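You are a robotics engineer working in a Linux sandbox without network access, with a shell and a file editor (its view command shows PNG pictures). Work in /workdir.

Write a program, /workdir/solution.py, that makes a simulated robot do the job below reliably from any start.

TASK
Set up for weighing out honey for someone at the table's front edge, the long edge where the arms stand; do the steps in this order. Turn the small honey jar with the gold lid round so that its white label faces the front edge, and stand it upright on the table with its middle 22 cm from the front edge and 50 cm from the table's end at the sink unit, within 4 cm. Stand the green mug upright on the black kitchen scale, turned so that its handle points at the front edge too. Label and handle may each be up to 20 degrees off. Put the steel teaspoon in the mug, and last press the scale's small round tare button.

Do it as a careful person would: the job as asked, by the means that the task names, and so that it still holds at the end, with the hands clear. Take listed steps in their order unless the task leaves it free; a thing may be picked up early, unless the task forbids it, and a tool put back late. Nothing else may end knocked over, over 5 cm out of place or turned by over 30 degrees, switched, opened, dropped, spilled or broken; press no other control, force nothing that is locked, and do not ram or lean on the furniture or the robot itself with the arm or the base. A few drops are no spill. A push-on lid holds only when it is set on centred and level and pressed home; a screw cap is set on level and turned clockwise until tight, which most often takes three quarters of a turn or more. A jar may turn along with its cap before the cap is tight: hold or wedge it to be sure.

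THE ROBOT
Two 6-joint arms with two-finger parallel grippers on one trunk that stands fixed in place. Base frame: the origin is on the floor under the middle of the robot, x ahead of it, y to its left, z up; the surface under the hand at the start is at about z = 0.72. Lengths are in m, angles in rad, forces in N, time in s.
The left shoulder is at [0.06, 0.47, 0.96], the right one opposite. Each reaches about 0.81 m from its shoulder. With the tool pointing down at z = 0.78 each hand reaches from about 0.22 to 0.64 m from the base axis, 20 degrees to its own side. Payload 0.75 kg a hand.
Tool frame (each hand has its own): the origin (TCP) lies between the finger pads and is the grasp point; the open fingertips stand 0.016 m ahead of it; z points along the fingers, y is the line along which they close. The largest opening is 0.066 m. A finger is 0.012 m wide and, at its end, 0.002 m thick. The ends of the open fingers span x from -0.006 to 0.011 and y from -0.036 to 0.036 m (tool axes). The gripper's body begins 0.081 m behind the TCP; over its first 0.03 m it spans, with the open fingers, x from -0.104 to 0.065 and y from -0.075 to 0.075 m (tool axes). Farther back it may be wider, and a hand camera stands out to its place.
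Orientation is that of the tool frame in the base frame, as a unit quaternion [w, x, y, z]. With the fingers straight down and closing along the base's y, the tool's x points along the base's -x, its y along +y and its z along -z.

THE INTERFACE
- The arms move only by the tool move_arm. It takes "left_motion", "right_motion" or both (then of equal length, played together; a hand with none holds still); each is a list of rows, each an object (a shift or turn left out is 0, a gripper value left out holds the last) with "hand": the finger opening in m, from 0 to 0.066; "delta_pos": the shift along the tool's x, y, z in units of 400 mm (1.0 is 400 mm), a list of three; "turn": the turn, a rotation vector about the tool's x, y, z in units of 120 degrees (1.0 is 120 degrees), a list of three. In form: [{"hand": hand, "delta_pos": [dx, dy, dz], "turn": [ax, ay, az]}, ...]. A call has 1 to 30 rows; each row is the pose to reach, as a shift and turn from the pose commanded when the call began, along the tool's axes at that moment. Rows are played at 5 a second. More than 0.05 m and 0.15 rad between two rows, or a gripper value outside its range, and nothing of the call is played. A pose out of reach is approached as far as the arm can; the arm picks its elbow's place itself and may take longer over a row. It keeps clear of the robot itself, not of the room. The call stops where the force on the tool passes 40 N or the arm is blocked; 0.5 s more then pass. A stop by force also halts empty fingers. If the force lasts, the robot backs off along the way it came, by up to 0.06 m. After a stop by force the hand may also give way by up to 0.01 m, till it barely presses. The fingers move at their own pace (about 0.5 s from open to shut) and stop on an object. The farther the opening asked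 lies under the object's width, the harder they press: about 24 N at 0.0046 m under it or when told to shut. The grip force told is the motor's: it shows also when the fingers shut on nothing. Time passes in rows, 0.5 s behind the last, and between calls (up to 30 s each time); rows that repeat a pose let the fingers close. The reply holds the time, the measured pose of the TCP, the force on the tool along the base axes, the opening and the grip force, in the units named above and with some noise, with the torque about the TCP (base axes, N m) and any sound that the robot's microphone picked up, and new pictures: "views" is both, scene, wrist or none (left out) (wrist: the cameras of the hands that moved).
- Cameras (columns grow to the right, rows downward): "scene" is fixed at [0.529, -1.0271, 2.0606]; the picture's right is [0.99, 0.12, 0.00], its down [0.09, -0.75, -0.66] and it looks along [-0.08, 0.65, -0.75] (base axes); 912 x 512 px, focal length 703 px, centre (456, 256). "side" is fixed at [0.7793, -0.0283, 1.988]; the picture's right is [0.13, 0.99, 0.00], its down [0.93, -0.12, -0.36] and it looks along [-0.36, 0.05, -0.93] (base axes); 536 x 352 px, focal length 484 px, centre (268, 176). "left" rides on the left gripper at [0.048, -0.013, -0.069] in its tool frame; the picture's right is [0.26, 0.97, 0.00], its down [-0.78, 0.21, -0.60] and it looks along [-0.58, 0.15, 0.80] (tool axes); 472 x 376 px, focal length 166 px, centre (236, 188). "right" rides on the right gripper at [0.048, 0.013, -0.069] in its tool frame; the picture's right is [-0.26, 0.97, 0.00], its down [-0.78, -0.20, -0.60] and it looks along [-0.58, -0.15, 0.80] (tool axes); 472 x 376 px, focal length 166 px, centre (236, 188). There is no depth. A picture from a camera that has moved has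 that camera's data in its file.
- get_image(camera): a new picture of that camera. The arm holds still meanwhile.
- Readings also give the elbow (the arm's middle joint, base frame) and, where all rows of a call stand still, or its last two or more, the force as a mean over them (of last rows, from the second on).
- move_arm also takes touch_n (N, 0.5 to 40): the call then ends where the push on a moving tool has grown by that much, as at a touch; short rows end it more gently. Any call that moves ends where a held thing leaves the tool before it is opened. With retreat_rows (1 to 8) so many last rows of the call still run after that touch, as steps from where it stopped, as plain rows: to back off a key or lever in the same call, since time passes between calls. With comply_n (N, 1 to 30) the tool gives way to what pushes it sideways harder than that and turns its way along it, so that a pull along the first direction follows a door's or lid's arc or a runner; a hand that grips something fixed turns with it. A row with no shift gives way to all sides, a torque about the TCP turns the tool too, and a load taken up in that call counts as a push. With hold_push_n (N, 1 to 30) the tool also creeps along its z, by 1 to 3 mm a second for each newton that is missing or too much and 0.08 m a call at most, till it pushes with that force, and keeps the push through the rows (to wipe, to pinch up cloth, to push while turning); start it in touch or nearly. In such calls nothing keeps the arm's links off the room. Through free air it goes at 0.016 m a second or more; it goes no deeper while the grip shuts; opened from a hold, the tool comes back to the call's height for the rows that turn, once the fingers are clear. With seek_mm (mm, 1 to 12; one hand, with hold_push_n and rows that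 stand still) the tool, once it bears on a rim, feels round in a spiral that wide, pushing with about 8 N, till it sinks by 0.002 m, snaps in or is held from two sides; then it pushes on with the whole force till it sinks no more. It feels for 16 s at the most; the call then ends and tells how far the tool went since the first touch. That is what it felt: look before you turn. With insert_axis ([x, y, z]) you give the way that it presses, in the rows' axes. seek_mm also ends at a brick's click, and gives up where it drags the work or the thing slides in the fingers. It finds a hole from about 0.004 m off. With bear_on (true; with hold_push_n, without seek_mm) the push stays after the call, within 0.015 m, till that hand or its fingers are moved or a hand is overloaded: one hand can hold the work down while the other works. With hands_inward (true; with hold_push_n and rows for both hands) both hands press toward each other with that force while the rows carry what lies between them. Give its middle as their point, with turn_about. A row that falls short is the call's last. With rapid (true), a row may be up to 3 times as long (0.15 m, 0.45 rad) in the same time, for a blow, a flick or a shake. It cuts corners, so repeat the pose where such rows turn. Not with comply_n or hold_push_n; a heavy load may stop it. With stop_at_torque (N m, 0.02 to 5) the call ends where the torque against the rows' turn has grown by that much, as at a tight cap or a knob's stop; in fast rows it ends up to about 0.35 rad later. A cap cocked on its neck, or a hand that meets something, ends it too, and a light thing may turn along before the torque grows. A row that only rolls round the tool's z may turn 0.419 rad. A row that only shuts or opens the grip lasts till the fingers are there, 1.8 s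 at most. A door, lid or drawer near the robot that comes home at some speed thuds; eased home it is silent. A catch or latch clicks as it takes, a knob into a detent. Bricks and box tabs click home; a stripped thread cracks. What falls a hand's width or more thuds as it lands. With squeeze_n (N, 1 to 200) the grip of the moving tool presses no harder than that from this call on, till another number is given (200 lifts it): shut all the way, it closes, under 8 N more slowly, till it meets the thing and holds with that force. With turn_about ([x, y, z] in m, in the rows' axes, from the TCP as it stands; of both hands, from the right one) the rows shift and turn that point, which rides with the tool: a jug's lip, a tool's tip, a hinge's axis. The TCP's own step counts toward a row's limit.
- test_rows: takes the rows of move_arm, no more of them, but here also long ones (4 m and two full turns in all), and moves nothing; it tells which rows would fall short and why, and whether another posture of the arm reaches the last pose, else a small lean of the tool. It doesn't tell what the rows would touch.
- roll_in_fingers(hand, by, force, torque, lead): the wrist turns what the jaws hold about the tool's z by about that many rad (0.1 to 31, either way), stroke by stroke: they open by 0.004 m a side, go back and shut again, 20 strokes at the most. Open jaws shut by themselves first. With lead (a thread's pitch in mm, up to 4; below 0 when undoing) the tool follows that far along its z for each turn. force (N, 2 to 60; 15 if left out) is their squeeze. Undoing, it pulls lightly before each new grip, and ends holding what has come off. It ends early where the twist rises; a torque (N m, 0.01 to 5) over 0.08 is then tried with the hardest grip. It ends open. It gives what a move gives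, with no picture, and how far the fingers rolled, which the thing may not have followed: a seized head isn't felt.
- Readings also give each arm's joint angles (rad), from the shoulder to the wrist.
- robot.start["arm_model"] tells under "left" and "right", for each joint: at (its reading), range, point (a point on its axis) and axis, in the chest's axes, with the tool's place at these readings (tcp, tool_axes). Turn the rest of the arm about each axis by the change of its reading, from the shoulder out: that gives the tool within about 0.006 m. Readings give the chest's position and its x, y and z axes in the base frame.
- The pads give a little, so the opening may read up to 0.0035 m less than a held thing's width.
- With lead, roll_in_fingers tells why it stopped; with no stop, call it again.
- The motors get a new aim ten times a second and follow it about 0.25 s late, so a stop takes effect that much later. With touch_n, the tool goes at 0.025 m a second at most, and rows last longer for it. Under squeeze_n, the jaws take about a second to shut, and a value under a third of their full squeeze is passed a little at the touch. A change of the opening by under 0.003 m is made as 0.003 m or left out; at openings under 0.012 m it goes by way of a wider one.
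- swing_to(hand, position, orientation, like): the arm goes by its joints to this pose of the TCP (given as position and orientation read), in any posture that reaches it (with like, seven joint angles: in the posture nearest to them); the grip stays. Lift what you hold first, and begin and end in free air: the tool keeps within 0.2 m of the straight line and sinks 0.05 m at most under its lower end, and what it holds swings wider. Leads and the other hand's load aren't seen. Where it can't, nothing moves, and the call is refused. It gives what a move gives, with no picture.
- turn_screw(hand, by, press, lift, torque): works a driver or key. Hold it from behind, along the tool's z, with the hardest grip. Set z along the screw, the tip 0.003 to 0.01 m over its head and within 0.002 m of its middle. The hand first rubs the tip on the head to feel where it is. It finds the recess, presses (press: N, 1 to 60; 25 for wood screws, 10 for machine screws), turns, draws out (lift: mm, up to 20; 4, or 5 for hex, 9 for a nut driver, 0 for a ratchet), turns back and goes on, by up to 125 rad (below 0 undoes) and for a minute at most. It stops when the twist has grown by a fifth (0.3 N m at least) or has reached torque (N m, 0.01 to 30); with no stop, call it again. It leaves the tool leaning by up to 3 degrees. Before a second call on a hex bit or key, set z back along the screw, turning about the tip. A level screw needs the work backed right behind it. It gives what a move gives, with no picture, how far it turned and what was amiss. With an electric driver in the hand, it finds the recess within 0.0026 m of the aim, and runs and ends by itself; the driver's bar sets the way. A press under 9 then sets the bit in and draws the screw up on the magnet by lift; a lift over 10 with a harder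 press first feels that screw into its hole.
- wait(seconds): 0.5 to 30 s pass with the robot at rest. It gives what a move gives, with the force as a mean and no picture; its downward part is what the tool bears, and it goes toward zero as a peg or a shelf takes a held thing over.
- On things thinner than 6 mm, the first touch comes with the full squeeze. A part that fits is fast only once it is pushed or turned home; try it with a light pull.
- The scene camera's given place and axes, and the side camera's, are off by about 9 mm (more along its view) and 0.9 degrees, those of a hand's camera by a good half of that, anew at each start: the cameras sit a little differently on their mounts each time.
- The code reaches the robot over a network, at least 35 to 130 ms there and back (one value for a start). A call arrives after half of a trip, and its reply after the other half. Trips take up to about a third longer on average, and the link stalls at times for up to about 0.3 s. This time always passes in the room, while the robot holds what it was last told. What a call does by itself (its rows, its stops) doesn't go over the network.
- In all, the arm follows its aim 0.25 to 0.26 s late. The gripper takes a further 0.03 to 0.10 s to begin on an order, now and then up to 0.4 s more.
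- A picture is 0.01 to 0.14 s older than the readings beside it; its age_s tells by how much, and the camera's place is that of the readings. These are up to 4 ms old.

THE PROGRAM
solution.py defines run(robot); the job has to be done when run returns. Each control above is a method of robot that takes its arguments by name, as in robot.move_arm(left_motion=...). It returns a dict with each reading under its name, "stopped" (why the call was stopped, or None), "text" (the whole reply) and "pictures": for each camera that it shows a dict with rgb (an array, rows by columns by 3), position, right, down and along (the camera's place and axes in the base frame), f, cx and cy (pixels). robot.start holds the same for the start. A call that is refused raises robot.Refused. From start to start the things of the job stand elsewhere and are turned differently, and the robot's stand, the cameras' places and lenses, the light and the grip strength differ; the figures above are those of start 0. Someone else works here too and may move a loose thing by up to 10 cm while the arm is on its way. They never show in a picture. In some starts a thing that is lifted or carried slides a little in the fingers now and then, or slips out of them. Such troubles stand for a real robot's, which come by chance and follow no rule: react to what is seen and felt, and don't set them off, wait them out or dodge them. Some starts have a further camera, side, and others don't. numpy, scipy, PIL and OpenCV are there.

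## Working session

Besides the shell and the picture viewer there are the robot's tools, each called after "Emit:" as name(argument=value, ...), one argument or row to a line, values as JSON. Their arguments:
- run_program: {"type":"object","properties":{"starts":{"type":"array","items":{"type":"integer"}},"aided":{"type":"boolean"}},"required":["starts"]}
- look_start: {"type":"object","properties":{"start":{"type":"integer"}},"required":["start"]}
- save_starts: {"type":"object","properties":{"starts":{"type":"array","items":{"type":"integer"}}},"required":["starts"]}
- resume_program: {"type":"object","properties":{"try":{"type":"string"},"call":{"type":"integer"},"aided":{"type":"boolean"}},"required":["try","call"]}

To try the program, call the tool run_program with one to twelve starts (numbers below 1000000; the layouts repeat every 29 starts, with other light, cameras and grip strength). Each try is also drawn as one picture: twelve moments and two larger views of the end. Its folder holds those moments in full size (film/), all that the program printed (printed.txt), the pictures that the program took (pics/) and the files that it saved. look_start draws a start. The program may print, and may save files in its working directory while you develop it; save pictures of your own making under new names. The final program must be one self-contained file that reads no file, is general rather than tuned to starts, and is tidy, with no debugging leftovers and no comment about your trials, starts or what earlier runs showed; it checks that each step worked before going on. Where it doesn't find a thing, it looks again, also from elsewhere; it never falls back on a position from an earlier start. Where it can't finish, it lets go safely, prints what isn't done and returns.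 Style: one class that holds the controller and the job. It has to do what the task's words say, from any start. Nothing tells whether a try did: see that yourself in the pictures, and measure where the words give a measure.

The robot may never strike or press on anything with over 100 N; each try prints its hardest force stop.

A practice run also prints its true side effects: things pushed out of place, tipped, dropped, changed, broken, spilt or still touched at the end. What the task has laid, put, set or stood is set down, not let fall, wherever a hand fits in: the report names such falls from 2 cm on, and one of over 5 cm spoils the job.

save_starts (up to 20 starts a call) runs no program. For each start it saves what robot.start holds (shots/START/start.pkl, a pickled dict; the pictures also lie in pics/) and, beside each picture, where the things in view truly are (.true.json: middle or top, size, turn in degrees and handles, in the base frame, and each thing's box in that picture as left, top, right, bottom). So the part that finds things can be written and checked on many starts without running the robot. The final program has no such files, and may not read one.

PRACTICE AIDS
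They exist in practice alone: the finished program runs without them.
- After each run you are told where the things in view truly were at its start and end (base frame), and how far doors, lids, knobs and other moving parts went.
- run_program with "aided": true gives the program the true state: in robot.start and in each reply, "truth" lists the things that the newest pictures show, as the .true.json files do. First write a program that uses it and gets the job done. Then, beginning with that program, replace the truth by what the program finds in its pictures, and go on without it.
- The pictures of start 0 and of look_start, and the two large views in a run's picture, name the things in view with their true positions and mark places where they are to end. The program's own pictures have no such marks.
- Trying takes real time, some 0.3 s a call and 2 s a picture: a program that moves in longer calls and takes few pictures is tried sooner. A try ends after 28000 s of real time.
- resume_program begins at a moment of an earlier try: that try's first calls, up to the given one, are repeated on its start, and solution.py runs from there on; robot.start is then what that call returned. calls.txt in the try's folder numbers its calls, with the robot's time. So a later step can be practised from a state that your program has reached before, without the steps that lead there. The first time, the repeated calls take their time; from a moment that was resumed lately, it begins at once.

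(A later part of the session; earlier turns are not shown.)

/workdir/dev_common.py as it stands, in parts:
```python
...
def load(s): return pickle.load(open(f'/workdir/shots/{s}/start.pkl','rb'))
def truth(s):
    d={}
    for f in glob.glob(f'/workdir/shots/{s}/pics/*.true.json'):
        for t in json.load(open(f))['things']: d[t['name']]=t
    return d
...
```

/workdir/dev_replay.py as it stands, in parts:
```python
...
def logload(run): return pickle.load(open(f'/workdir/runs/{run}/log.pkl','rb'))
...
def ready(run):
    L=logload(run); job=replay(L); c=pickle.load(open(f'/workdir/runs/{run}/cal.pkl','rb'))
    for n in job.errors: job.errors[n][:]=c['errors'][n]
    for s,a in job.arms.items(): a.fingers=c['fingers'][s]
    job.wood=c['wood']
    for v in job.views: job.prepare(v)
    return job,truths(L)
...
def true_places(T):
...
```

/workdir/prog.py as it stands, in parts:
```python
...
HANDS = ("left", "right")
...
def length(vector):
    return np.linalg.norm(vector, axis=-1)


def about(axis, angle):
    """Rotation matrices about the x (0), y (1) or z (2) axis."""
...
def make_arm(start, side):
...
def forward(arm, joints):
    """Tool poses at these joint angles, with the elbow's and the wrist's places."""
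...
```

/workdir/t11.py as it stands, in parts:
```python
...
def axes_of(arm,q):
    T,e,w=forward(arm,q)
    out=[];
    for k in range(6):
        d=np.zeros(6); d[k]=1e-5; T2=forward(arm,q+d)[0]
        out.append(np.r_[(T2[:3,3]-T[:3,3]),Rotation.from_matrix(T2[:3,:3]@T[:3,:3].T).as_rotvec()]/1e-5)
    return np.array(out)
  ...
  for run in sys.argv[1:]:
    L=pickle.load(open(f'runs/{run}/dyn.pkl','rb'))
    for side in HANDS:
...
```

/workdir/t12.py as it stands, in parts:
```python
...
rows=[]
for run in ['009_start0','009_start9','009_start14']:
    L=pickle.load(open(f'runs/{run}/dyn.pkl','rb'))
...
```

```bash
cd /workdir && cat > t13.py <<'EOF'
from t11 import *
np.set_printoptions(precision=1,suppress=True,linewidth=190)
L=pickle.load(open(f'runs/009_start0/dyn.pkl','rb'))
side='left'
arm=make_arm(L['start'],side); D=[d for d in L['D'] if d[0]==side]
for d in D:
    q=d[4]; Ry=about(2,q[0]); tau=axes_of(arm,q)@np.r_[d[5],d[6]]
    print('q',np.degrees(q).round(),'mv',((q-d[2])*1e3).round(),'lag',((d[3]-q)*1e3).round(),'F(r,t,z)',d[5]@Ry,'T',(d[6]@Ry).round(2).tolist(),'tau',tau.round(2).tolist())
EOF
python3 t13.py | cut -c1-260; ls runs/008_start0 runs/008_start4; grep -n -i -E 'stop|force' runs/008_start0/trace.txt | cut -c1-250 | head
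```

```text
q [-54.  -5. 120.  -1.  63.   3.] mv [ 28. -40. -38.  33.  33.  26.] lag [  5. -31. -15.   0.   5.   9.] F(r,t,z) [-1.  -1.2 -9.3] T [-0.1, -0.4, 0.05] tau [-0.34, 2.52, 2.54, -0.31, -0.12, -0.05]
q [-55.  -3. 123.  -3.  61.   1.] mv [-27.  32.  47. -33. -43. -24.] lag [-5.  3. -1.  2. -2. -7.] F(r,t,z) [2.3 1.6 7.5] T [0.07, 0.41, -0.07] tau [0.43, -1.97, -2.35, 0.3, -0.05, 0.05]
q [-53.  -6. 125.  -1.  58.   3.] mv [ 32. -38.  41.  30. -39.  37.] lag [  1. -33.   6.   3.  -6.  -2.] F(r,t,z) [14.6 -0.8 -0.4] T [-0.15, 0.41, 0.08] tau [-0.13, -0.09, -4.54, -0.33, -2.49, -0.09]
q [-55.  -4. 123.  -2.  60.   2.] mv [-31.  34. -36. -24.  29. -29.] lag [ -2.   1. -17.  -7.   9.  -3.] F(r,t,z) [-13.7   0.8  -3.3] T [0.12, -0.45, -0.01] tau [0.15, 1.14, 5.15, 0.33, 2.28, 0.03]
q [-54.  15.  92.  -1.  70.   3.] mv [ 31. -39. -46.  28.  45.  29.] lag [  2. -42. -10.   5.  -2.   6.] F(r,t,z) [-1.2 -0.5 -8.8] T [-0.1, -0.45, 0.08] tau [-0.13, 3.38, 2.52, -0.18, -0.12, -0.08]
q [-56.  17.  94.  -3.  68.   1.] mv [-30.  36.  49. -27. -47. -34.] lag [-3.  1. -3. -3.  2. -1.] F(r,t,z) [ 3.6 -0.3  7.2] T [0.06, 0.42, -0.08] tau [-0.16, -2.8, -2.71, -0.04, -0.31, 0.06]
q [-54.  15.  97.  -1.  66.   3.] mv [ 33. -43.  44.  29. -38.  33.] lag [  0. -38.   2.   5.  -7.   1.] F(r,t,z) [18.4  0.2  0.3] T [-0.08, 0.45, 0.04] tau [0.17, -0.33, -5.34, -0.09, -3.22, -0.05]
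q [-55.  17.  95.  -3.  68.   1.] mv [-27.  39. -40. -31.  39. -31.] lag [ -5.  -3. -16.   1.   4.  -4.] F(r,t,z) [-16.5   0.8  -4.1] T [0.09, -0.43, -0.06] tau [0.11, 1.99, 5.85, 0.34, 2.88, 0.08]
q [-54.  35.  59.  -0.  84.   2.] mv [ 30. -41. -48.  34.  45.  26.] lag [  3. -48.  -7.  -0.  -2.   8.] F(r,t,z) [11.1 -0.3 -2.9] T [-0.07, 0.22, 0.06] tau [-0.07, 1.68, -1.31, -0.13, -1.97, -0.06]
q [-56.  37.  61.  -2.  82.   1.] mv [-29.  40.  45. -27. -41. -26.] lag [-3. -6.  1. -4. -4. -6.] F(r,t,z) [6.3 0.7 6.1] T [0.06, 0.43, -0.02] tau [0.39, -3.04, -2.91, 0.15, -0.82, 0.01]
q [-54.  35.  63.  -0.  80.   2.] mv [ 31. -35.  36.  30. -34.  26.] lag [  2. -54.  10.   3. -12.   8.] F(r,t,z) [21.7 -0.6  0.2] T [-0.11, 0.05, 0.05] tau [-0.26, -0.78, -5.29, -0.24, -4.27, -0.05]
q [-56.  38.  61.  -2.  82.   0.] mv [-29.  40. -38. -28.  35. -27.] lag [ -4.  -5. -18.  -3.   8.  -5.] F(r,t,z) [-23.9   0.8  -4.5] T [0.08, -0.4, -0.04] tau [0.23, 3.0, 6.77, 0.29, 4.37, 0.05]
q [-54.  47.  36.  -1.  94. -26.] mv [ 32. -37. -65.  32.  55.  29.] lag [  1. -55.   4.   1.  -7.   5.] F(r,t,z) [33.3 -1.1  3.9] T [-0.08, 0.33, 0.02] tau [-0.52, -1.97, -6.35, -0.3, -6.35, -0.03]
q [-56.  49.  39.  -2.  91. -28.] mv [-29.  44.  48. -28. -44. -32.] lag [ -3. -10.  -2.  -2.  -2.  -1.] F(r,t,z) [-23.    0.9  -3.3] T [0.11, -0.35, 0.02] tau [0.35, 2.48, 5.05, 0.32, 4.24, -0.0]
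q [-54.  47.  41.  -1.  89. -26.] mv [ 31. -35.  38.  32. -37.  36.] lag [  2. -57.   8.   1.  -9.  -2.] F(r,t,z) [27.5 -0.6  0.2] T [-0.09, 0.14, 0.01] tau [-0.29, -0.89, -5.23, -0.22, -5.35, -0.01]
q [-56.  50.  38.  -2.  92. -27.] mv [-30.  44. -54. -29.  50. -27.] lag [ -3. -10.  -7.  -1.  -2.  -5.] F(r,t,z) [-32.7   0.6  -6. ] T [0.08, -0.41, 0.0] tau [0.07, 4.36, 7.59, 0.24, 6.12, 0.02]
q [-54.  31.  71.  -2.  48.   4.] mv [ 33. -40. -45.  22.  46.  43.] lag [ -0. -47. -16.  11.   2.  -9.] F(r,t,z) [ 0.  -1.1 -7.8] T [-0.0, -0.34, 0.06] tau [-0.62, 4.34, 2.72, -0.14, 0.44, -0.04]
q [-56.  34.  73.  -4.  46.   2.] mv [-29.  42.  33. -31. -32. -24.] lag [ -4.  -7.   8.  -0. -14.  -8.] F(r,t,z) [5.3 1.1 6.2] T [0.08, 0.45, -0.08] tau [0.64, -3.47, -3.28, 0.19, -1.06, 0.09]
q [-54.  31.  75.  -2.  44.   4.] mv [ 29. -37.  35.  35. -34.  27.] lag [  4. -50.   7.  -1. -11.   8.] F(r,t,z) [23.4 -1.   0.2] T [-0.09, 0.47, 0.06] tau [-0.41, -0.39, -5.62, -0.27, -3.6, -0.11]
q [-56.  34.  72.  -3.  46.   2.] mv [-29.  40. -42. -28.  41. -28.] lag [ -3.  -5. -18.  -3.   6.  -5.] F(r,t,z) [-22.5   0.2  -2.3] T [0.06, -0.41, -0.06] tau [-0.11, 1.93, 6.3, 0.18, 3.78, 0.1]
q [-54.  48.  42.  -1.  55.   3.] mv [ 30. -28. -66.  35.  58.  27.] lag [  3. -64.   5.  -2. -11.   7.] F(r,t,z) [-3.   0.4 -9.4] T [-0.14, -0.4, 0.04] tau [0.33, 5.99, 4.0, -0.04, 1.18, -0.11]
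q [-56.  50.  44.  -3.  52.   1.] mv [-31.  44.  36. -26. -37. -36.] lag [ -2. -10.   6.  -4.  -9.   2.] F(r,t,z) [7.9 1.1 6.9] T [0.1, 0.43, -0.05] tau [0.75, -4.59, -3.88, 0.22, -1.64, 0.08]
q [-54.  48.  46.  -1.  50.   2.] mv [ 31. -36.  37.  32. -38.  29.] lag [  2. -56.   4.   1.  -8.   6.] F(r,t,z) [35.6 -0.7  1.5] T [-0.13, 0.49, 0.06] tau [-0.35, -1.62, -6.73, -0.26, -5.48, -0.13]
q [-56.  51.  42.  -3.  54.   1.] mv [-30.  51. -64. -29.  58. -30.] lag [ -4. -17.   3.  -2. -11.  -4.] F(r,t,z) [-33.6  -0.4  -3.2] T [0.11, -0.39, -0.01] tau [-0.5, 3.31, 7.18, 0.09, 5.59, 0.08]
q [ -67.   22.   86.   28.   76. -106.] mv [ 32. -39. -49.  24.  41.  34.] lag [  1. -42. -12.  10.   5.   0.] F(r,t,z) [-2.6  1.  -8.6] T [-0.15, -0.39, -0.18] tau [0.52, 3.48, 2.71, -0.74, -0.07, -0.02]
q [ -68.   24.   88.   26.   74. -107.] mv [-29.  42.  33. -32. -38. -26.] lag [-5. -6.  9.  1. -8. -8.] F(r,t,z) [3.8 1.3 6.1] T [0.13, 0.41, 0.08] tau [0.33, -2.45, -2.3, 0.92, -0.12, 0.09]
q [ -66.   22.   90.   28.   72. -106.] mv [ 30. -37.  37.  29. -42.  27.] lag [  3. -44.   5.   5.  -4.   8.] F(r,t,z) [19.7 -1.3 -0.3] T [-0.05, 0.35, 0.28] tau [-2.04, -0.2, -5.29, 0.26, -3.5, -0.09]
q [ -68.   24.   87.   26.   74. -108.] mv [-29.  39. -44. -29.  36. -32.] lag [ -4.  -3. -17.  -2.   9.  -1.] F(r,t,z) [-18.7   0.8  -3.2] T [0.0, -0.4, -0.27] tau [1.69, 1.81, 5.9, -0.6, 3.16, 0.07]
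q [-54.  33.  66.  -0. 101.   3.] mv [ 30. -37. -47.  32.  40.  34.] lag [  3. -49.  -9.   2.   3.   0.] F(r,t,z) [ 3.6 -1.5 -6.5] T [0.03, -0.23, 0.01] tau [-0.64, 2.57, 0.4, -0.26, -1.36, -0.02]
q [-56.  35.  68.  -2.  99.   1.] mv [-30.  42.  32. -28. -38. -31.] lag [-3. -9.  9. -3. -8. -2.] F(r,t,z) [6.1 0.2 5.1] T [0.07, 0.44, -0.06] tau [0.09, -2.05, -2.2, 0.08, -0.29, 0.01]
q [-54.  33.  70.  -0.  97.   3.] mv [ 30. -40.  38.  29. -43.  30.] lag [  3. -46.   4.   5.  -3.   4.] F(r,t,z) [25.3 -0.7  1.6] T [-0.05, 0.42, 0.07] tau [-0.21, -1.21, -6.41, -0.21, -4.22, -0.05]
q [-56.  35.  68.  -2.  99.   1.] mv [-30.  41. -46. -29.  38. -29.] lag [ -4.  -8. -10.  -2.   5.  -5.] F(r,t,z) [-23.    0.4  -3.5] T [0.08, -0.44, -0.06] tau [-0.05, 2.06, 6.13, 0.23, 3.58, 0.04]
runs/008_start0:
cal.pkl
calls.txt
film
film.png
log.pkl
pics
printed.txt
solution.py
trace.txt

runs/008_start4:
cal.pkl
calls.txt
film
film.png
log.pkl
pics
printed.txt
solution.py
trace.txt
54: 149.6     STOP stopped in row 3 (left hand): the force on the tool passed its limit at 40 N (the readings are from after the stop); the commanded pose is now the measured one
55: 150.6     TROUBLE in set_down stopped in row 3 (left hand): the force on the tool passed its limit at 40 N (the readings are from after the stop); the commanded pose is now the measured one
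74: 180.8     STOP stopped in row 2 (left hand): the force on the tool passed its limit at 40 N (the readings are from after the stop); the commanded pose is now the measured one
75: 181.8     TROUBLE in set_down stopped in row 2 (left hand): the force on the tool passed its limit at 40 N (the readings are from after the stop); the commanded pose is now the measured one
94: 208.8     STOP stopped in row 2 (left hand): the force on the tool passed its limit at 40 N (the readings are from after the stop); the commanded pose is now the measured one
95: 209.8     TROUBLE in set_down stopped in row 2 (left hand): the force on the tool passed its limit at 40 N (the readings are from after the stop); the commanded pose is now the measured one
114: 239.5     STOP stopped in row 2 (left hand): the force on the tool passed its limit at 40 N (the readings are from after the stop); the commanded pose is now the measured one
115: 240.4     TROUBLE in set_down stopped in row 2 (left hand): the force on the tool passed its limit at 40 N (the readings are from after the stop); the commanded pose is now the measured one
134: 267.9     STOP stopped in row 2 (left hand): the force on the tool passed its limit at 40 N (the readings are from after the stop); the commanded pose is now the measured one
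135: 268.9     TROUBLE in set_down stopped in row 2 (left hand): the force on the tool passed its limit at 40 N (the readings are from after the stop); the commanded pose is now the measured one
```

```bash
cd /workdir && cat > t14.py <<'EOF'
from t11 import *
from dev_common import truth
np.set_printoptions(precision=2,suppress=True,linewidth=190)
M=np.sign([[.03,-.04,-.04,.03,.04,.03],[-.03,.04,.04,-.03,-.04,-.03],[.03,-.04,.04,.03,-.04,.03],[-.03,.04,-.04,-.03,.04,-.03]])
for run in ['009_start0','009_start9','009_start14']:
  L=pickle.load(open(f'runs/{run}/dyn.pkl','rb'))
  for side in HANDS:
    arm=make_arm(L['start'],side); D=[d for d in L['D'] if d[0]==side and not d[7] and not d[1]]
    S=np.sign([d[4]-d[2] for d in D]); F=np.array([d[5] for d in D]); Q=np.array([d[4] for d in D])
    J=np.array([axes_of(arm,q) for q in Q]); W=forward(arm,Q)[2]; T=forward(arm,Q)[0][:,:3,3]
    reach=length((W-arm.shoulder)[:,:2])
    Jw=J[:,:,:3]+np.cross(J[:,:,3:],(W-T)[:,None,:]); Jw[:,3:]=0
    for nm,inv in [('full',np.linalg.inv(J)[:,:3]),('wrist',np.linalg.pinv(Jw)),('pos',np.linalg.pinv(J[:,:,:3]))]+[('damp%g'%l,np.linalg.solve(np.swapaxes(J,1,2)@J+l*np.eye(6),np.swapaxes(J,1,2))[:,:3]) for l in (1e-3,3e-3,1e-2)]:
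        A=np.concatenate([-inv*S[:,None,:],(-inv*S[:,None,:]*reach[:,None,None])[:,:,1:2]],2)[:,:,[0,1,2,4,6]].reshape(-1,5)
        r=least_squares(lambda x:A@x-F.ravel(),np.zeros(5),loss='cauchy'); 
        print(run,side,nm,r.x,'median res %.2f'%np.median(np.abs(r.fun.reshape(-1,3)).max(1)))
for s in range(29):
    try: P=true_places(truth(s))
    except KeyError: continue
    sh=np.array([[.06,.47],[.06,-.47]])
    print(s,*['%s %s %s'%(n,P[n][:2],length(P[n][:2]-sh)) for n in ('jar','mug','scale','spoon')])
EOF
python3 t14.py
```

```text
009_start0 left full [ 0.26  2.03  2.07 -0.02  0.67] median res 2.41
009_start0 left wrist [0.26 2.04 2.06 0.99 0.66] median res 2.41
009_start0 left pos [-0.15  3.44  6.83  2.9  -3.23] median res 6.97
009_start0 left damp0.001 [0.29 1.8  2.23 0.02 1.43] median res 1.99
009_start0 left damp0.003 [0.3  1.38 2.51 0.12 2.86] median res 2.27
009_start0 left damp0.01 [0.18 0.03 3.32 0.29 7.24] median res 3.03
009_start0 right full [0.54 1.29 2.19 0.03 2.78] median res 1.98
009_start0 right wrist [0.54 1.27 2.2  0.   2.83] median res 2.04
009_start0 right pos [ 1.16  3.64  7.67  3.96 -3.89] median res 6.83
009_start0 right damp0.001 [0.52 0.95 2.34 0.02 3.81] median res 1.80
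009_start0 right damp0.003 [0.47 0.25 2.6  0.12 5.98] median res 1.61
009_start0 right damp0.01 [ 0.65 -0.88  3.39  0.38  9.51] median res 2.72
009_start9 left full [0.27 1.41 1.92 0.02 2.4 ] median res 2.33
009_start9 left wrist [ 0.27  1.41  1.93 -3.92  2.42] median res 2.34
009_start9 left pos [ 0.06  2.53  5.77  2.85 -1.13] median res 7.10
009_start9 left damp0.001 [ 0.33  0.51  2.1  -0.07  4.95] median res 2.30
009_start9 left damp0.003 [ 0.44 -1.05  2.18  0.61  9.07] median res 2.14
009_start9 left damp0.01 [ 0.44 -0.7   3.03  0.43  9.72] median res 3.03
009_start9 right full [0.3  2.16 1.98 0.06 0.62] median res 2.57
009_start9 right wrist [0.3  2.13 2.01 5.17 0.68] median res 2.60
009_start9 right pos [ 1.03  5.99 10.23  4.51 -7.44] median res 5.81
009_start9 right damp0.001 [0.26 1.2  2.19 0.05 3.25] median res 2.03
009_start9 right damp0.003 [0.26 0.53 2.49 0.35 5.41] median res 1.93
009_start9 right damp0.01 [0.41 0.48 3.26 0.49 6.42] median res 2.76
009_start14 left full [0.34 1.16 1.65 0.2  2.63] median res 1.64
009_start14 left wrist [0.35 1.14 1.74 0.93 2.7 ] median res 1.90
009_start14 left pos [-0.17  1.96  6.06  2.95 -0.15] median res 4.71
009_start14 left damp0.001 [0.35 0.71 1.75 0.25 3.95] median res 1.56
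009_start14 left damp0.003 [ 0.32 -0.53  2.14  0.2   7.33] median res 1.46
009_start14 left damp0.01 [ 0.32 -0.21  2.77  0.24  7.69] median res 2.03
009_start14 right full [0.31 2.03 1.55 0.01 1.37] median res 2.68
009_start14 right wrist [ 0.36  2.56  1.68  0.03 -0.14] median res 2.60
009_start14 right pos [ 0.77  2.52  4.65  2.71 -1.96] median res 7.57
009_start14 right damp0.001 [0.34 1.3  1.69 0.11 3.37] median res 2.33
009_start14 right damp0.003 [0.34 0.64 1.99 0.21 5.72] median res 2.34
009_start14 right damp0.01 [0.45 0.21 2.58 0.54 7.98] median res 3.42
0 jar [0.58 0.06] [0.67 0.75] mug [ 0.47 -0.24] [0.82 0.47] scale [ 0.4  -0.05] [0.62 0.54] spoon [0.4  0.31] [0.38 0.86]
1 jar [0.51 0.13] [0.57 0.75] mug [ 0.47 -0.26] [0.83 0.46] scale [ 0.4  -0.05] [0.62 0.54] spoon [0.35 0.28] [0.34 0.81]
2 jar [0.51 0.2 ] [0.53 0.81] mug [ 0.47 -0.17] [0.76 0.51] scale [0.4 0. ] [0.58 0.58] spoon [0.47 0.39] [0.42 0.96]
3 jar [0.57 0.09] [0.64 0.76] mug [ 0.55 -0.36] [0.96 0.5 ] scale [ 0.45 -0.1 ] [0.69 0.54] spoon [0.51 0.25] [0.5  0.85]
4 jar [0.53 0.15] [0.57 0.78] mug [ 0.48 -0.25] [0.84 0.47] scale [ 0.4  -0.05] [0.62 0.54] spoon [0.38 0.21] [0.41 0.75]
5 jar [0.58 0.05] [0.67 0.74] mug [ 0.45 -0.28] [0.85 0.43] scale [ 0.4  -0.05] [0.62 0.54] spoon [0.36 0.25] [0.37 0.78]
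6 jar [ 0.59 -0.18] [0.84 0.6 ] mug [ 0.49 -0.46] [1.02 0.43] scale [ 0.4  -0.25] [0.8 0.4] spoon [0.5  0.17] [0.53 0.78]
7 jar [0.53 0.1 ] [0.6  0.74] mug [ 0.46 -0.26] [0.83 0.46] scale [ 0.4  -0.05] [0.62 0.54] spoon [0.36 0.34] [0.33 0.87]
8 jar [0.57 0.02] [0.68 0.71] mug [ 0.48 -0.32] [0.9  0.45] scale [ 0.4  -0.05] [0.62 0.54] spoon [0.27 0.31] [0.26 0.81]
9 jar [0.64 0.11] [0.68 0.82] mug [ 0.52 -0.28] [0.88 0.5 ] scale [0.45 0.  ] [0.61 0.61] spoon [0.51 0.3 ] [0.48 0.89]
10 jar [0.52 0.15] [0.56 0.77] mug [ 0.49 -0.19] [0.78 0.51] scale [0.4 0. ] [0.58 0.58] spoon [0.46 0.38] [0.41 0.94]
11 jar [0.58 0.07] [0.66 0.75] mug [ 0.49 -0.3 ] [0.88 0.46] scale [ 0.4  -0.05] [0.62 0.54] spoon [0.36 0.4 ] [0.3  0.92]
12 jar [0.53 0.1 ] [0.59 0.74] mug [ 0.46 -0.21] [0.79 0.48] scale [ 0.4  -0.05] [0.62 0.54] spoon [0.35 0.33] [0.32 0.85]
13 jar [0.57 0.1 ] [0.63 0.76] mug [ 0.48 -0.16] [0.75 0.52] scale [0.4 0. ] [0.58 0.58] spoon [0.5  0.34] [0.46 0.93]
14 jar [0.57 0.04] [0.67 0.73] mug [ 0.52 -0.28] [0.88 0.5 ] scale [ 0.45 -0.1 ] [0.69 0.54] spoon [0.48 0.2 ] [0.5  0.79]
15 jar [0.52 0.14] [0.56 0.76] mug [ 0.48 -0.29] [0.86 0.46] scale [ 0.4  -0.05] [0.62 0.54] spoon [0.33 0.27] [0.33 0.79]
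16 jar [0.52 0.12] [0.58 0.74] mug [ 0.45 -0.29] [0.86 0.43] scale [ 0.4  -0.05] [0.62 0.54] spoon [0.32 0.39] [0.27 0.9 ]
17 jar [0.51 0.11] [0.57 0.74] mug [ 0.49 -0.24] [0.83 0.49] scale [ 0.4  -0.05] [0.62 0.54] spoon [0.45 0.28] [0.43 0.85]
18 jar [0.51 0.11] [0.58 0.74] mug [ 0.48 -0.29] [0.87 0.45] scale [ 0.4  -0.05] [0.62 0.54] spoon [0.36 0.32] [0.34 0.84]
19 jar [0.57 0.03] [0.68 0.71] mug [ 0.49 -0.26] [0.85 0.48] scale [ 0.4  -0.05] [0.62 0.54] spoon [0.45 0.36] [0.41 0.92]
20 jar [0.53 0.15] [0.57 0.77] mug [ 0.47 -0.29] [0.86 0.44] scale [ 0.4  -0.05] [0.62 0.54] spoon [0.34 0.3 ] [0.33 0.81]
21 jar [0.58 0.01] [0.69 0.7 ] mug [ 0.46 -0.28] [0.85 0.44] scale [ 0.4  -0.05] [0.62 0.54] spoon [0.43 0.34] [0.39 0.89]
22 jar [0.59 0.06] [0.67 0.75] mug [ 0.49 -0.21] [0.8 0.5] scale [ 0.4  -0.05] [0.62 0.54] spoon [0.37 0.33] [0.34 0.86]
23 jar [0.57 0.12] [0.62 0.78] mug [ 0.46 -0.19] [0.77 0.49] scale [0.4 0. ] [0.58 0.58] spoon [0.55 0.41] [0.5  1.01]
24 jar [0.59 0.03] [0.69 0.73] mug [ 0.46 -0.29] [0.86 0.44] scale [ 0.4  -0.05] [0.62 0.54] spoon [0.3  0.26] [0.32 0.76]
25 jar [0.52 0.12] [0.58 0.75] mug [ 0.47 -0.28] [0.86 0.46] scale [ 0.4  -0.05] [0.62 0.54] spoon [0.46 0.33] [0.42 0.9 ]
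26 jar [0.57 0.05] [0.66 0.73] mug [ 0.47 -0.26] [0.84 0.47] scale [ 0.4  -0.05] [0.62 0.54] spoon [0.55 0.37] [0.5  0.97]
27 jar [0.59 0.05] [0.67 0.75] mug [ 0.46 -0.25] [0.82 0.45] scale [ 0.4  -0.05] [0.62 0.54] spoon [0.46 0.25] [0.45 0.82]
28 jar [0.59 0.11] [0.64 0.78] mug [ 0.49 -0.18] [0.77 0.52] scale [0.4  0.05] [0.54 0.62] spoon [0.38 0.34] [0.34 0.87]
```

```bash
cd /workdir && cat > t15.py <<'EOF'
from t11 import *
np.set_printoptions(precision=1,suppress=True,linewidth=190)
L=logload('008_start0')
arms={s:make_arm(L['start'],s) for s in HANDS}
for c,r,p in L['log'][:30]:
    if c in HANDS:
        q=np.array(r[c+'_joint angles'])[[0,1,3,4,5,6]]
        print(c,np.degrees(q).round(),np.array(r[c+'_force'])@about(2,q[0]),r[c+'_ft_torque'])
EOF
python3 t15.py; cut -c1-200 runs/008_start0/trace.txt | grep -v -E ' pic | travel ' | sed -n 1,45p;  cut -c1-200 runs/008_start4/trace.txt | grep -v -E ' pic | travel ' | sed -n 10,75p
```

```text
left [ 27. -10. 102.   0.  88.  21.] [ 2.  -1.1 -1.5] [-0.17, -0.13, -0.01]
left [ 21.  12.  78.   5.  86. -54.] [-3.8  3.2 -4.9] [-0.09, -0.4, 0.03]
left [ 41.  29.  56.  -6.  94. -91.] [-0.7 -3.2  1.3] [0.28, 0.19, 0.05]
left [ 38.  41.  37.   7.  82. -19.] [-2.3  6.3 -4.5] [-0.14, -0.33, 0.09]
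left [59. 32. 53.  0. 96. 36.] [ 6.4 13.  -9.2] [-0.27, -0.26, 0.0]
left [ 37.  44.  33.   9. 104.  85.] [  8.6 -28.3   9. ] [0.26, 0.31, -0.09]
left [ 30.  38.  46.  11. 110.  38.] [-7.6 13.  -9.3] [-0.27, -0.28, 0.08]
right [ 27. -10. 102.  -0.  88.  21.] [-1.2  0.5 -1.5] [-0.11, 0.01, -0.01]
right [ 21.  13.  78.   4.  86. -53.] [ 6.7 -0.1  3.5] [-0.14, 0.4, 0.01]
right [ 41.  29.  57.  -6.  94. -91.] [-0.4 -0.2 -0.6] [-0.14, 0.24, -0.02]
right [ 38.  41.  38.   7.  82. -19.] [14.1 -0.3  5.1] [-0.08, 0.1, 0.02]
right [59. 31. 53. -0. 96. 36.] [ 3.7  0.8 -0.6] [-0.08, -0.05, -0.02]
right [ 37.  43.  33.   9. 104.  84.] [-6.7  0.2 -4.7] [0.08, -0.17, -0.02]
right [ 30.  37.  46.  11. 110.  38.] [22.8  1.2  7.9] [-0.24, 0.33, 0.04]
left [37. 42. 70.  2. 32.  1.] [ 3.3 -6.3 -1.9] [-0.21, -0.21, -0.02]
left [ 35.  40.  65.   8.  51. -12.] [-5.  14.3 -4.4] [-0.24, -0.34, 0.09]
left [ 55.  51.  53. -38.  67.  85.] [ 6.  14.8 -2.8] [-0.29, -0.24, -0.27]
left [37. 48. 56.  2. 53.  2.] [-3.3 11.4 -2.4] [-0.19, -0.33, 0.03]
left [39. 37. 71. -2. 48. 12.] [ 0.7 -6.8 -0.9] [0.01, 0.02, 0.0]
left [ 26.  55.  37.  25.  78. -66.] [ 16.5 -18.7   2.5] [0.06, 0.35, -0.22]
left [ 36.  45.  61.   8.  51. -13.] [-0.2 -1.2 -2.2] [0.03, -0.13, -0.01]
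left [ 35.  34.  75.   8.  47. -12.] [-0.4  2.1 -1.4] [-0.05, -0.13, -0.02]
left [ 49.  50.  46. -21.  75.  69.] [-0.  -0.7 -1.8] [-0.11, 0.04, -0.06]
left [ 35.  42.  67.  11.  48. -20.] [-0.2  2.5 -3.3] [-0.26, -0.24, 0.08]
left [ 35.  31.  80.   8.  44. -13.] [ 0.9 -1.6 -2.4] [0.01, -0.21, 0.0]
left [ 49.  45.  54. -21.  71.  70.] [-0.1 -8.7 -0.4] [0.02, 0.18, 0.05]
left [37. 49. 50.  2. 69.  2.] [ 1.9 -5.2 -2.2] [-0.05, -0.18, 0.0]
left [39. 28. 85. -4. 43. 14.] [-1.1  4.4 -2. ] [-0.23, -0.25, 0.0]
   0.0 survey  call 0
 109.4 calibrate  -> True
 109.4 spot table  -> [ 203.4 -372.3  720.     0.2] score 0.46 seen 2.32 doubt 0
 109.4 spot scale  -> [395.8 -51.4 720.   -0.1] score 0.78 seen 2.56 doubt 0
 109.4 spot kettle  -> [598.5 558.2 720.    0. ] score 0.46 seen 0.82 doubt 0
 109.4 spot kettle base  -> [669.7 225.5 720.    0. ] score 0.45 seen 1.39 doubt 0
 109.4 spot jar  -> [ 579.2   60.7  720.  -142.5] score 0.51 seen 1.72 doubt 12
 109.4 spot mug  -> [ 467.9 -242.4  720.   -17.8] score 0.40 seen 1.36 doubt 0
 109.4 spot spoon  -> [393.9 311.7 720.   43.7] score 0.55 seen 3.74 doubt 0
 109.4 put jar call 57
 109.4   plan jar -> <jar left tilt 35 yaw 105 end [ 421.7  128.5  720.  -179.8] merit 1.80>
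 109.4   take <jar left tilt 35 yaw 105 end [ 421.7  128.5  720.  -179.8] merit 1.80> call 57
 143.4     spot jar   0.03 -> [ 581.5   59.7  720.  -141. ] score 0.48 seen 0.36 doubt 9
 144.9     line left  0.008 0.0015 miss [ 1.2 -0.5  0. ] calls 1 w 65.9
 146.5     line left  0.005 0.002 miss [ 0.5 -0.4  0.1] calls 1 w 65.9
 148.0     set_opening left 0.0 w 58.3 f 24.2
 148.0   set_down <jar left tilt 35 yaw 105 end [ 421.7  128.5  720.  -179.8] merit 1.80> call 65
 149.6     line left  0.007 miss [24.3  0.6 20.5] calls 1 w 58.3
 149.6     STOP stopped in row 3 (left hand): the force on the tool passed its limit at 40 N (the readings are from after the stop); the commanded pose is now the measured one
 150.6     TROUBLE in set_down stopped in row 3 (left hand): the force on the tool passed its limit at 40 N (the readings are from after the stop); the commanded pose is now the measured one
 152.1   set_opening left 0.066 w 65.9 f 0.0
 153.7   line left  miss [-19.    0.3 -15.2] calls 1 w 65.9
 153.7   find jar call 69
 165.1     spot jar   -> [ 571.6   68.7  720.  -141. ] score 0.52 seen 0.82 doubt 9
 165.1   plan jar -> <jar left tilt 24 yaw 105 end [ 421.7  128.5  720.  -179.8] merit 1.80>
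 165.1   take <jar left tilt 24 yaw 105 end [ 421.7  128.5  720.  -179.8] merit 1.80> call 77
 173.3     spot jar   0.03 -> [571.6  68.5 720.  153. ] score 0.41 seen 0.37 doubt 141
 176.1     line left  0.008 0.0015 miss [-0.   0.9  0. ] calls 3 w 65.9
 177.7     line left  0.005 0.002 miss [-0.1  1.5 -0.6] calls 1 w 65.9
 179.2     set_opening left 0.0 w 58.3 f 23.9
 179.2   set_down <jar left tilt 24 yaw 105 end [ 421.7  128.5  720.  -179.8] merit 1.80> call 86
 180.8     line left  0.007 miss [16.3 -0.  20.3] calls 1 w 58.3
 180.8     STOP stopped in row 2 (left hand): the force on the tool passed its limit at 40 N (the readings are from after the stop); the commanded pose is now the measured one
 181.8     TROUBLE in set_down stopped in row 2 (left hand): the force on the tool passed its limit at 40 N (the readings are from after the stop); the commanded pose is now the measured one
 183.3   set_opening left 0.066 w 65.9 f 0.0
 184.9   line left  miss [-15.9   1.1 -22.1] calls 1 w 65.9
 184.9   find jar call 90
 197.4     spot jar   -> [ 559.5   75.1  720.  -136.5] score 0.53 seen 0.78 doubt 12
 197.4   plan jar -> <jar left tilt 24 yaw 90 end [ 421.7  128.5  720.  -179.8] merit 1.90>
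 197.4   take <jar left tilt 24 yaw 90 end [ 421.7  128.5  720.  -179.8] merit 1.90> call 98
 202.9     spot jar   0.03 -> [ 558.6   74.2  720.  -141. ] score 0.42 seen 0.36 doubt 9
 204.1     line left  0.008 0.0015 miss [ 0.4 -0.9 -0.2] calls 1 w 65.9
 205.7     line left  0.005 0.002 miss [-0.1  0.7 -0.2] calls 1 w 65.9
 207.2     set_opening left 0.0 w 58.0 f 24.0
 207.2   set_down <jar left tilt 24 yaw 90 end [ 421.7  128.5  720.  -179.8] merit 1.90> call 104
 115.6 put jar call 57
 115.6   plan jar -> <jar left tilt 12 yaw 120 end [425.5 130.2 720.  179.7] merit 2.00>
 115.6   take <jar left tilt 12 yaw 120 end [425.5 130.2 720.  179.7] merit 2.00> call 57
 151.6     spot jar   0.03 -> [ 528.6  149.   720.  -162.6] score 0.58 seen 0.31 doubt 360
 156.3     line left  0.008 0.0015 miss [-0.2 -1.9 -1.3] calls 5 w 66.1
 158.0     line left  0.005 0.002 miss [-0.2 -1.5 -0.1] calls 1 w 66.1
 159.7     set_opening left 0.0 w 57.7 f 32.9
 159.7   set_down <jar left tilt 12 yaw 120 end [425.5 130.2 720.  179.7] merit 2.00> call 69
 161.3     line left  0.007 miss [ 6.9  5.6 18.8] calls 1 w 57.7
 161.3     STOP stopped in row 3 (left hand): the force on the tool passed its limit at 40 N (the readings are from after the stop); the commanded pose is now the measured one
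 162.7     TROUBLE in set_down stopped in row 3 (left hand): the force on the tool passed its limit at 40 N (the readings are from after the stop); the commanded pose is now the measured one
 164.4   set_opening left 0.066 w 66.1 f 0.0
 166.0   line left  miss [ -3.4  -3.4 -19.9] calls 1 w 66.1
 166.0   find jar call 73
 178.1     spot jar   -> [514.2 156.3 720.  -78. ] score 0.63 seen 0.79 doubt 9
 178.1   plan jar -> <jar left tilt 12 yaw 135 end [425.5 130.2 720.  179.7] merit 2.00>
 178.1   take <jar left tilt 12 yaw 135 end [425.5 130.2 720.  179.7] merit 2.00> call 81
 186.1     spot jar   0.03 -> [ 517.4  156.2  720.  -162.6] score 0.47 seen 0.31 doubt 360
 187.7     line left  0.008 0.0015 miss [-0.   0.2  0.3] calls 1 w 66.1
 189.4     line left  0.005 0.002 miss [-0.   0.4 -0.2] calls 1 w 66.1
 191.0     set_opening left 0.0 w 57.7 f 32.9
 191.0   set_down <jar left tilt 12 yaw 135 end [425.5 130.2 720.  179.7] merit 2.00> call 88
 192.7     line left  0.007 miss [2.7 2.9 8.9] calls 1 w 57.7
 203.0     line left  0.006 0.003 miss [1.3 0.5 2.6] calls 5 w 57.7
 210.6     lower left 0.02 0.004 True tips [426.9 129.8 805. ] F [1.1, -0.2, 10.1] calls 9
 210.6   let_go <jar left tilt 12 yaw 135 end [425.5 130.2 720.  179.7] merit 2.00> call 105
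 212.2     set_opening left 0.066 w 66.1 f 0.1
 214.3     line left  0.007 miss [-1.7 -0.9 -4.8] calls 1 w 66.1
 214.3   find jar call 107
 226.1     spot jar   -> [423.4 133.1 720.  180. ] score 0.60 seen 0.80 doubt 9
 226.1 put mug call 114
 226.1   plan mug -> <mug right tilt 0 yaw -150 end [416.1 -50.6 738.  179.7] merit 2.00>
 226.1   take <mug right tilt 0 yaw -150 end [416.1 -50.6 738.  179.7] merit 2.00> call 114
 246.1     spot mug   0.03 -> [ 474.4 -254.   720.   -99.8] score 0.30 seen 0.20 doubt 0
 248.7     line right  0.008 0.0015 miss [ 0.2 -1.3 -0.6] calls 2 w 39.9
 250.4     line right  0.005 0.002 miss [0.2 0.  0.1] calls 1 w 39.9
 252.0     set_opening right 0.0 w 4.6 f 33.0
 252.0   set_down <mug right tilt 0 yaw -150 end [416.1 -50.6 738.  179.7] merit 2.00> call 124
 253.7     line right  0.007 miss [0.6 1.1 9.3] calls 1 w 4.6
 259.0     line right  0.006 0.003 miss [-0.1  0.2  2.1] calls 1 w 4.6
 267.4     lower right 0.02 0.004 True tips [435.5 -82.1 807.7] F [13.7, 11.9, 13.1] calls 10
 267.4   let_go <mug right tilt 0 yaw -150 end [416.1 -50.6 738.  179.7] merit 2.00> call 137
 269.1     set_opening right 0.04 w 39.5 f 0.0
 271.5     line right  0.007 miss [-0.6  0.   0.2] calls 1 w 39.5
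 271.5   find mug call 139
 286.0     spot mug   -> [416.7 -50.3 738.   39.2] score 0.65 seen 0.61 doubt 0
 286.0   plan mug -> <mug right tilt 0 yaw -120 end [416.1 -50.6 738.  179.7] merit 2.00>
 286.0   take <mug right tilt 0 yaw -120 end [416.1 -50.6 738.  179.7] merit 2.00> call 147
 291.4     spot mug   0.03 -> [ 415.7  -50.   738.  -179.2] score 0.21 seen 0.30 doubt 0
 294.3     line right  0.008 0.0015 miss [ 1.  -0.4 -0.9] calls 2 w 39.5
 298.5     line right  0.005 0.002 miss [ 0.5  0.8 -0.4] calls 4 w 39.9
 300.1     set_opening right 0.0 w 7.7 f 32.6
 300.1   set_down <mug right tilt 0 yaw -120 end [416.1 -50.6 738.  179.7] merit 2.00> call 157
 301.8     line right  0.007 miss [-2.4 -2.7  5.9] calls 1 w 4.9
 312.0     line right  0.006 0.003 miss [0.9 0.3 2.7] calls 3 w 4.9
 317.1     lower right 0.02 0.004 True tips [447.5 -70.7 814.5] F [-15.2, -15.9, 7.0] calls 6
 317.1   let_go <mug right tilt 0 yaw -120 end [416.1 -50.6 738.  179.7] merit 2.00> call 169
 318.8     set_opening right 0.04 w 39.9 f 0.1
 321.2     line right  0.007 miss [-1.5 -0.8 -5.5] calls 1 w 39.9
 321.2   find mug call 171
 336.3     spot mug   -> [415.3 -51.6 738.   88.4] score 0.57 seen 0.61 doubt 0
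 336.3   plan mug -> <mug right tilt 0 yaw -120 end [416.1 -50.6 738.  179.7] merit 2.00>
 336.3   take <mug right tilt 0 yaw -120 end [416.1 -50.6 738.  179.7] merit 2.00> call 179
 346.8     spot mug   0.03 -> [419.6 -57.  738.   25.2] score 0.29 seen 0.13 doubt 0
 348.9     line right  0.008 0.0015 miss [-0.7 -0.1 -0.3] calls 1 w 39.9
 350.5     line right  0.005 0.002 miss [ 0.1  0.1 -0.5] calls 1 w 39.9
```

```bash
cd /workdir && cat > t16.py <<'EOF'
from t11 import *
np.set_printoptions(precision=0,suppress=True,linewidth=190)
for run in ['009_start0','009_start9','009_start14']:
  L=pickle.load(open(f'runs/{run}/dyn.pkl','rb'))
  for side in HANDS:
    D=[d for d in L['D'] if d[0]==side]
    R=sorted([(round(np.degrees(d[4][2])),round(length(d[5])),int(d[7])) for d in D if (d[4]-d[2])[1]*(d[4]-d[2])[2]<0])
    print(run,side,' '.join('%d:%d%s'%(a,b,'!'*c) for a,b,c in R))
L=logload('008_start0'); arm=make_arm(L['start'],'left')
for side,j0,path,cmd,j1,stack in L['lag']:
    if any('set_down' in s for s in stack):
        print(side,'q',np.degrees(j0),'want',(path[-1]-j0)*1e3,'got',(j1-j0)*1e3,'lag',(cmd-j1)*1e3)
L=logload('008_start4')
for side,j0,path,cmd,j1,stack in L['lag']:
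    if any('set_down' in s for s in stack):
        print(side,stack[-1][10:14],'q',np.degrees(j0),'want',(path[-1]-j0)*1e3,'got',(j1-j0)*1e3,'lag',(cmd-j1)*1e3)
EOF
python3 t16.py; cat runs/008_start4/printed.txt | head -30
```

```text
009_start0 left 38:33 41:28 42:34 46:36 61:24 63:22 68:23 70:25 72:23 75:23 87:19 90:20 95:17 97:18 123:14 125:15
009_start0 right 42:33 43:32 51:31 52:34 64:25 66:26 72:23 74:24 74:24 77:24 91:18 93:20 96:18 98:18 123:15 125:14
009_start9 left 42:29 45:36 49:32 51:32 63:25 65:27 69:23 72:24 74:22 76:24 88:18 91:15 95:17 98:18 122:12 124:15
009_start9 right 41:33 44:36 46:33 47:34 60:26 61:28 70:22 73:24 74:23 76:24 89:18 90:20 94:17 97:19 122:14 125:15
009_start14 left 40:32 43:29 48:30 49:31 63:22 65:24 70:21 73:22 74:20 76:18 88:16 90:18 95:15 97:16 123:12 125:13
009_start14 right 41:29 43:34 47:29 49:29 61:23 63:25 69:21 71:23 74:21 77:24 87:17 89:19 94:16 96:17 121:12 124:14
left q [-37.  52.  60.  -3.  33.   0.] want [ -1. -48. -23.   6.  71.  -8.] got [ -0.  -6. -16.   4.  75.  -5.] lag [ -3. -91. -26.   3.   3.  -3.]
left q [-37.  56.  48.  -2.  52.  -2.] want [ -1. -36. -36.  -5.  74.  -7.] got [  1.  -3. -27. -12.  73.  -9.] lag [ -2. -88. -22.   0.   3.  -2.]
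left q [-36.  52.  55.  -8.  49.  12.] want [ -1. -37. -39.   7.  84.  -7.] got [ -0.  -3. -40.  10.  87.  -9.] lag [ -3. -87. -15.   1.  -3.  -2.]
left q [-35.  50.  61. -11.  47.  20.] want [ -1. -44. -29.  10.  77. -16.] got [ -1.  -3. -17.  20.  67. -28.] lag [ -1. -93. -27.  -2.  10.   1.]
left q [-37.  54.  49.  -2.  65.  -2.] want [  0. -32. -41.  -2.  75.   3.] got [  0.  -2. -36.  -2.  73.   4.] lag [ -0. -83. -24.  -2.   7.   1.]
left q [-36.  51.  55.  -6.  63.  17.] want [ -0. -41. -36.  -0.  62.  -3.] got [  1.  -2. -38.  -0.  69. -13.] lag [ -2. -90. -15.   1.  -1.   3.]
left jar  q [-39.  50.  57.  13.  69. -82.] want [ -1. -35. -42.  -2.  85.  17.] got [ -3.  -2. -37.  -8.  86.  19.] lag [ -2. -83. -20.   3.   3.   2.]
left jar  q [-39.  49.  58.  14.  72. -97.] want [  1. -39. -36.  -5.  68.  16.] got [  0. -21. -38.  -9.  74.  15.] lag [  1. -70. -17.   2.   1.   4.]
left jar  q [-39.  48.  56.  13.  76. -97.] want [ -77. -355.  616. -216. -519. 1759.] got [ -77. -344.  623. -211. -524. 1759.] lag [ -5. -60.  -5.  -4.  -0.   3.]
left jar  q [-44.  29.  92.   1.  46.   4.] want [  0.  19.  10.  -6. -42.   1.] got [ -1.  33.   6.  -9. -37.   3.] lag [ -0. -17.   1.   1.  -7.  -1.]
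left jar  q [-44.  30.  92.   0.  44.   4.] want [  1. -13.   4.   3.  -5.  -2.] got [-0. -0.  3.  6. -4. -3.] lag [  1. -67.  -0.   2.  -6.  -2.]
left jar  q [-44.  30.  92.   1.  44.   4.] want [  1. -13.   0.  -3.  -1.   0.] got [-1. -6. -0. -1.  4. -1.] lag [  2. -63.  -8.  -2.  -8.   3.]
left jar  q [-44.  30.  92.   1.  44.   4.] want [ 2. -7.  0. -2. -5.  2.] got [ 2. -1. -0. -6. -1.  6.] lag [  1. -63.  -7.   3. -10.  -1.]
left jar  q [-44.  30.  92.   0.  44.   4.] want [-0. -6.  0.  4. -4. -4.] got [-1. -0. -1. 11. -3. -5.] lag [ -1. -62.  -6.  -3.  -9.  -0.]
right mug  q [ 26.  41.  77.   2.  62. -74.] want [  0. -51. -24.   1.  75.  -1.] got [ -1. -31. -27.   1.  72.  -3.] lag [  3. -65. -14.  -4.   4.   3.]
right mug  q [ 26.  39.  75.   3.  67. -74.] want [ 326.   92. -268.   -0.  162. 1681.] got [ 323.   96. -262.   -1.  157. 1681.] lag [  6. -12. -21.  -4.   8.   5.]
right mug  q [45. 45. 60.  2. 76. 23.] want [  3.  17.  17.   1. -38.  -0.] got [  4.  22.  14.  -1. -38.   2.] lag [  4. -15.   2.  -2.  -3.  -1.]
right mug  q [ 50.  42.  71.   2.  67. 139.] want [  9. -37. -36.   3.  84.   3.] got [  6. -35. -19.   9.  75.   1.] lag [  7. -57. -26.  -9.  12.   2.]
right mug  q [ 51.  40.  70.   3.  71. 139.] want [ -102.   175.  -348.    -6.   163. -2555.] got [  -99.   187.  -351.   -12.   173. -2543.] lag [  4. -18. -11.  -6.  -2.  -9.]
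right mug  q [45. 50. 50.  2. 81. -7.] want [ -2.   5.  30.   6. -55. -12.] got [ -3.  11.  34.   5. -55. -11.] lag [  1. -16.   3.  -6.  -8.  -3.]
right mug  q [45. 51. 52.  2. 78. -7.] want [ 1. -6. -4.  0.  0. -1.] got [ 1. -0.  2. -3. -3. -1.] lag [  5. -65. -18.  -6.   2.  -2.]
right mug  q [45. 51. 52.  2. 78. -7.] want [ 0. -5. -6.  3.  4. -0.] got [ 0.  0. -7.  4.  6. -1.] lag [  4. -68. -14.  -7.   0.  -1.]
right mug  q [47. 40. 74.  2. 66. 86.] want [ -2. -43. -35.   4.  79.  -5.] got [ -0. -30. -40.   0.  81.  -0.] lag [ -0. -67.  -9.  -4.   1.  -4.]
right mug  q [47. 39. 72.  2. 70. 86.] want [  -32.   192.  -378.     4.   175. -1629.] got [  -29.   201.  -377.     5.   178. -1626.] lag [  4. -18. -12.  -6.  -1.  -5.]
right mug  q [45. 50. 50.  3. 80. -7.] want [ -3.   8.  27.  -1. -48.  -2.] got [ -3.  13.  22.  -1. -39.  -5.] lag [  1. -18.   5. -10.  -9.  -2.]
right mug  q [  52.   50.   55.    3.   75. -144.] want [ -0. -36. -36.  -2.  76.  -3.] got [ -0. -24. -31.   0.  71.  -8.] lag [  4. -66. -17. -13.   7.  -1.]
Trying again: stopped in row 3 (left hand): the force on the tool passed its limit at 40 N (the readings are from after the stop); the commanded pose is now the measured one
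Trying again: the mug is not where it was
Trying again: stopped in row 22 (right hand): the force on the tool passed its limit at 40 N (the readings are from after the stop); the commanded pose is now the measured one
e.arm, shifted(self.tool(move.arm), 0.05 * UP))
    ~~~~~~~~~^^^^^^^^^^^^^^^^^^^^^^^^^^^^^^^^^^^^^^^^^^^^^^^^^^^
  File "solution.py", line 1159, in g
    try: r=f(*a,**k)
           ~^^^^^^^^
  File "solution.py", line 736, in line
    raise Trouble("out of reach")
<run_path>.Trouble: out of reach
```

```bash
cd /workdir && grep -n -E 'find mug|pic|spot mug' runs/008_start4/trace.txt | sed -n '26,60p' | cut -c1-120; cat > t17.py <<'EOF'
from dev_replay import *
job,T=ready('008_start4')
ims=[]
for i,v in enumerate(job.views):
    if any('mug' in s for s in v.info['stack']):
        im=np.uint8(v.rgb).copy(); cv2.putText(im,str(i),(5,20),0,.7,(255,0,0),2); ims.append(im)
print(len(ims))
while len(ims)%3: ims.append(0*ims[0])
cv2.imwrite('v/mugs.png',np.vstack([np.hstack(ims[k:k+3]) for k in range(0,min(9,len(ims)),3)])[...,::-1])
EOF
python3 t17.py
```

```text
102: 271.5   find mug call 139
104: 278.5     pic 23 right
106: 286.0     pic 24 right
107: 286.0     spot mug   -> [416.7 -50.3 738.   39.2] score 0.65 seen 0.61 doubt 0
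111: 291.4     pic 25 right
112: 291.4     spot mug   0.03 -> [ 415.7  -50.   738.  -179.2] score 0.21 seen 0.30 doubt 0
123: 321.2   find mug call 171
125: 328.8     pic 26 right
127: 336.3     pic 27 right
128: 336.3     spot mug   -> [415.3 -51.6 738.   88.4] score 0.57 seen 0.61 doubt 0
132: 346.8     pic 28 right
133: 346.8     spot mug   0.03 -> [419.6 -57.  738.   25.2] score 0.29 seen 0.13 doubt 0
144: 372.3   find mug call 201
146: 380.1     pic 29 right
148: 387.6     pic 30 right
149: 387.6     spot mug   -> [414.5 -53.3 738.  111.6] score 0.57 seen 0.61 doubt 0
153: 397.1     pic 31 right
154: 397.1     spot mug   0.03 -> [415.  -70.3 738.   37.6] score 0.32 seen 0.12 doubt 0
158: 400.6   find mug call 215
160: 405.3     pic 32 right
162: 412.6     pic 33 right
163: 412.6     spot mug   -> [415.1 -54.  738.   23.8] score 0.66 seen 0.61 doubt 0
167: 424.3     pic 34 right
168: 424.3     spot mug   0.03 -> [413.5 -56.6 738.   34.4] score 0.40 seen 0.31 doubt 0
13
```

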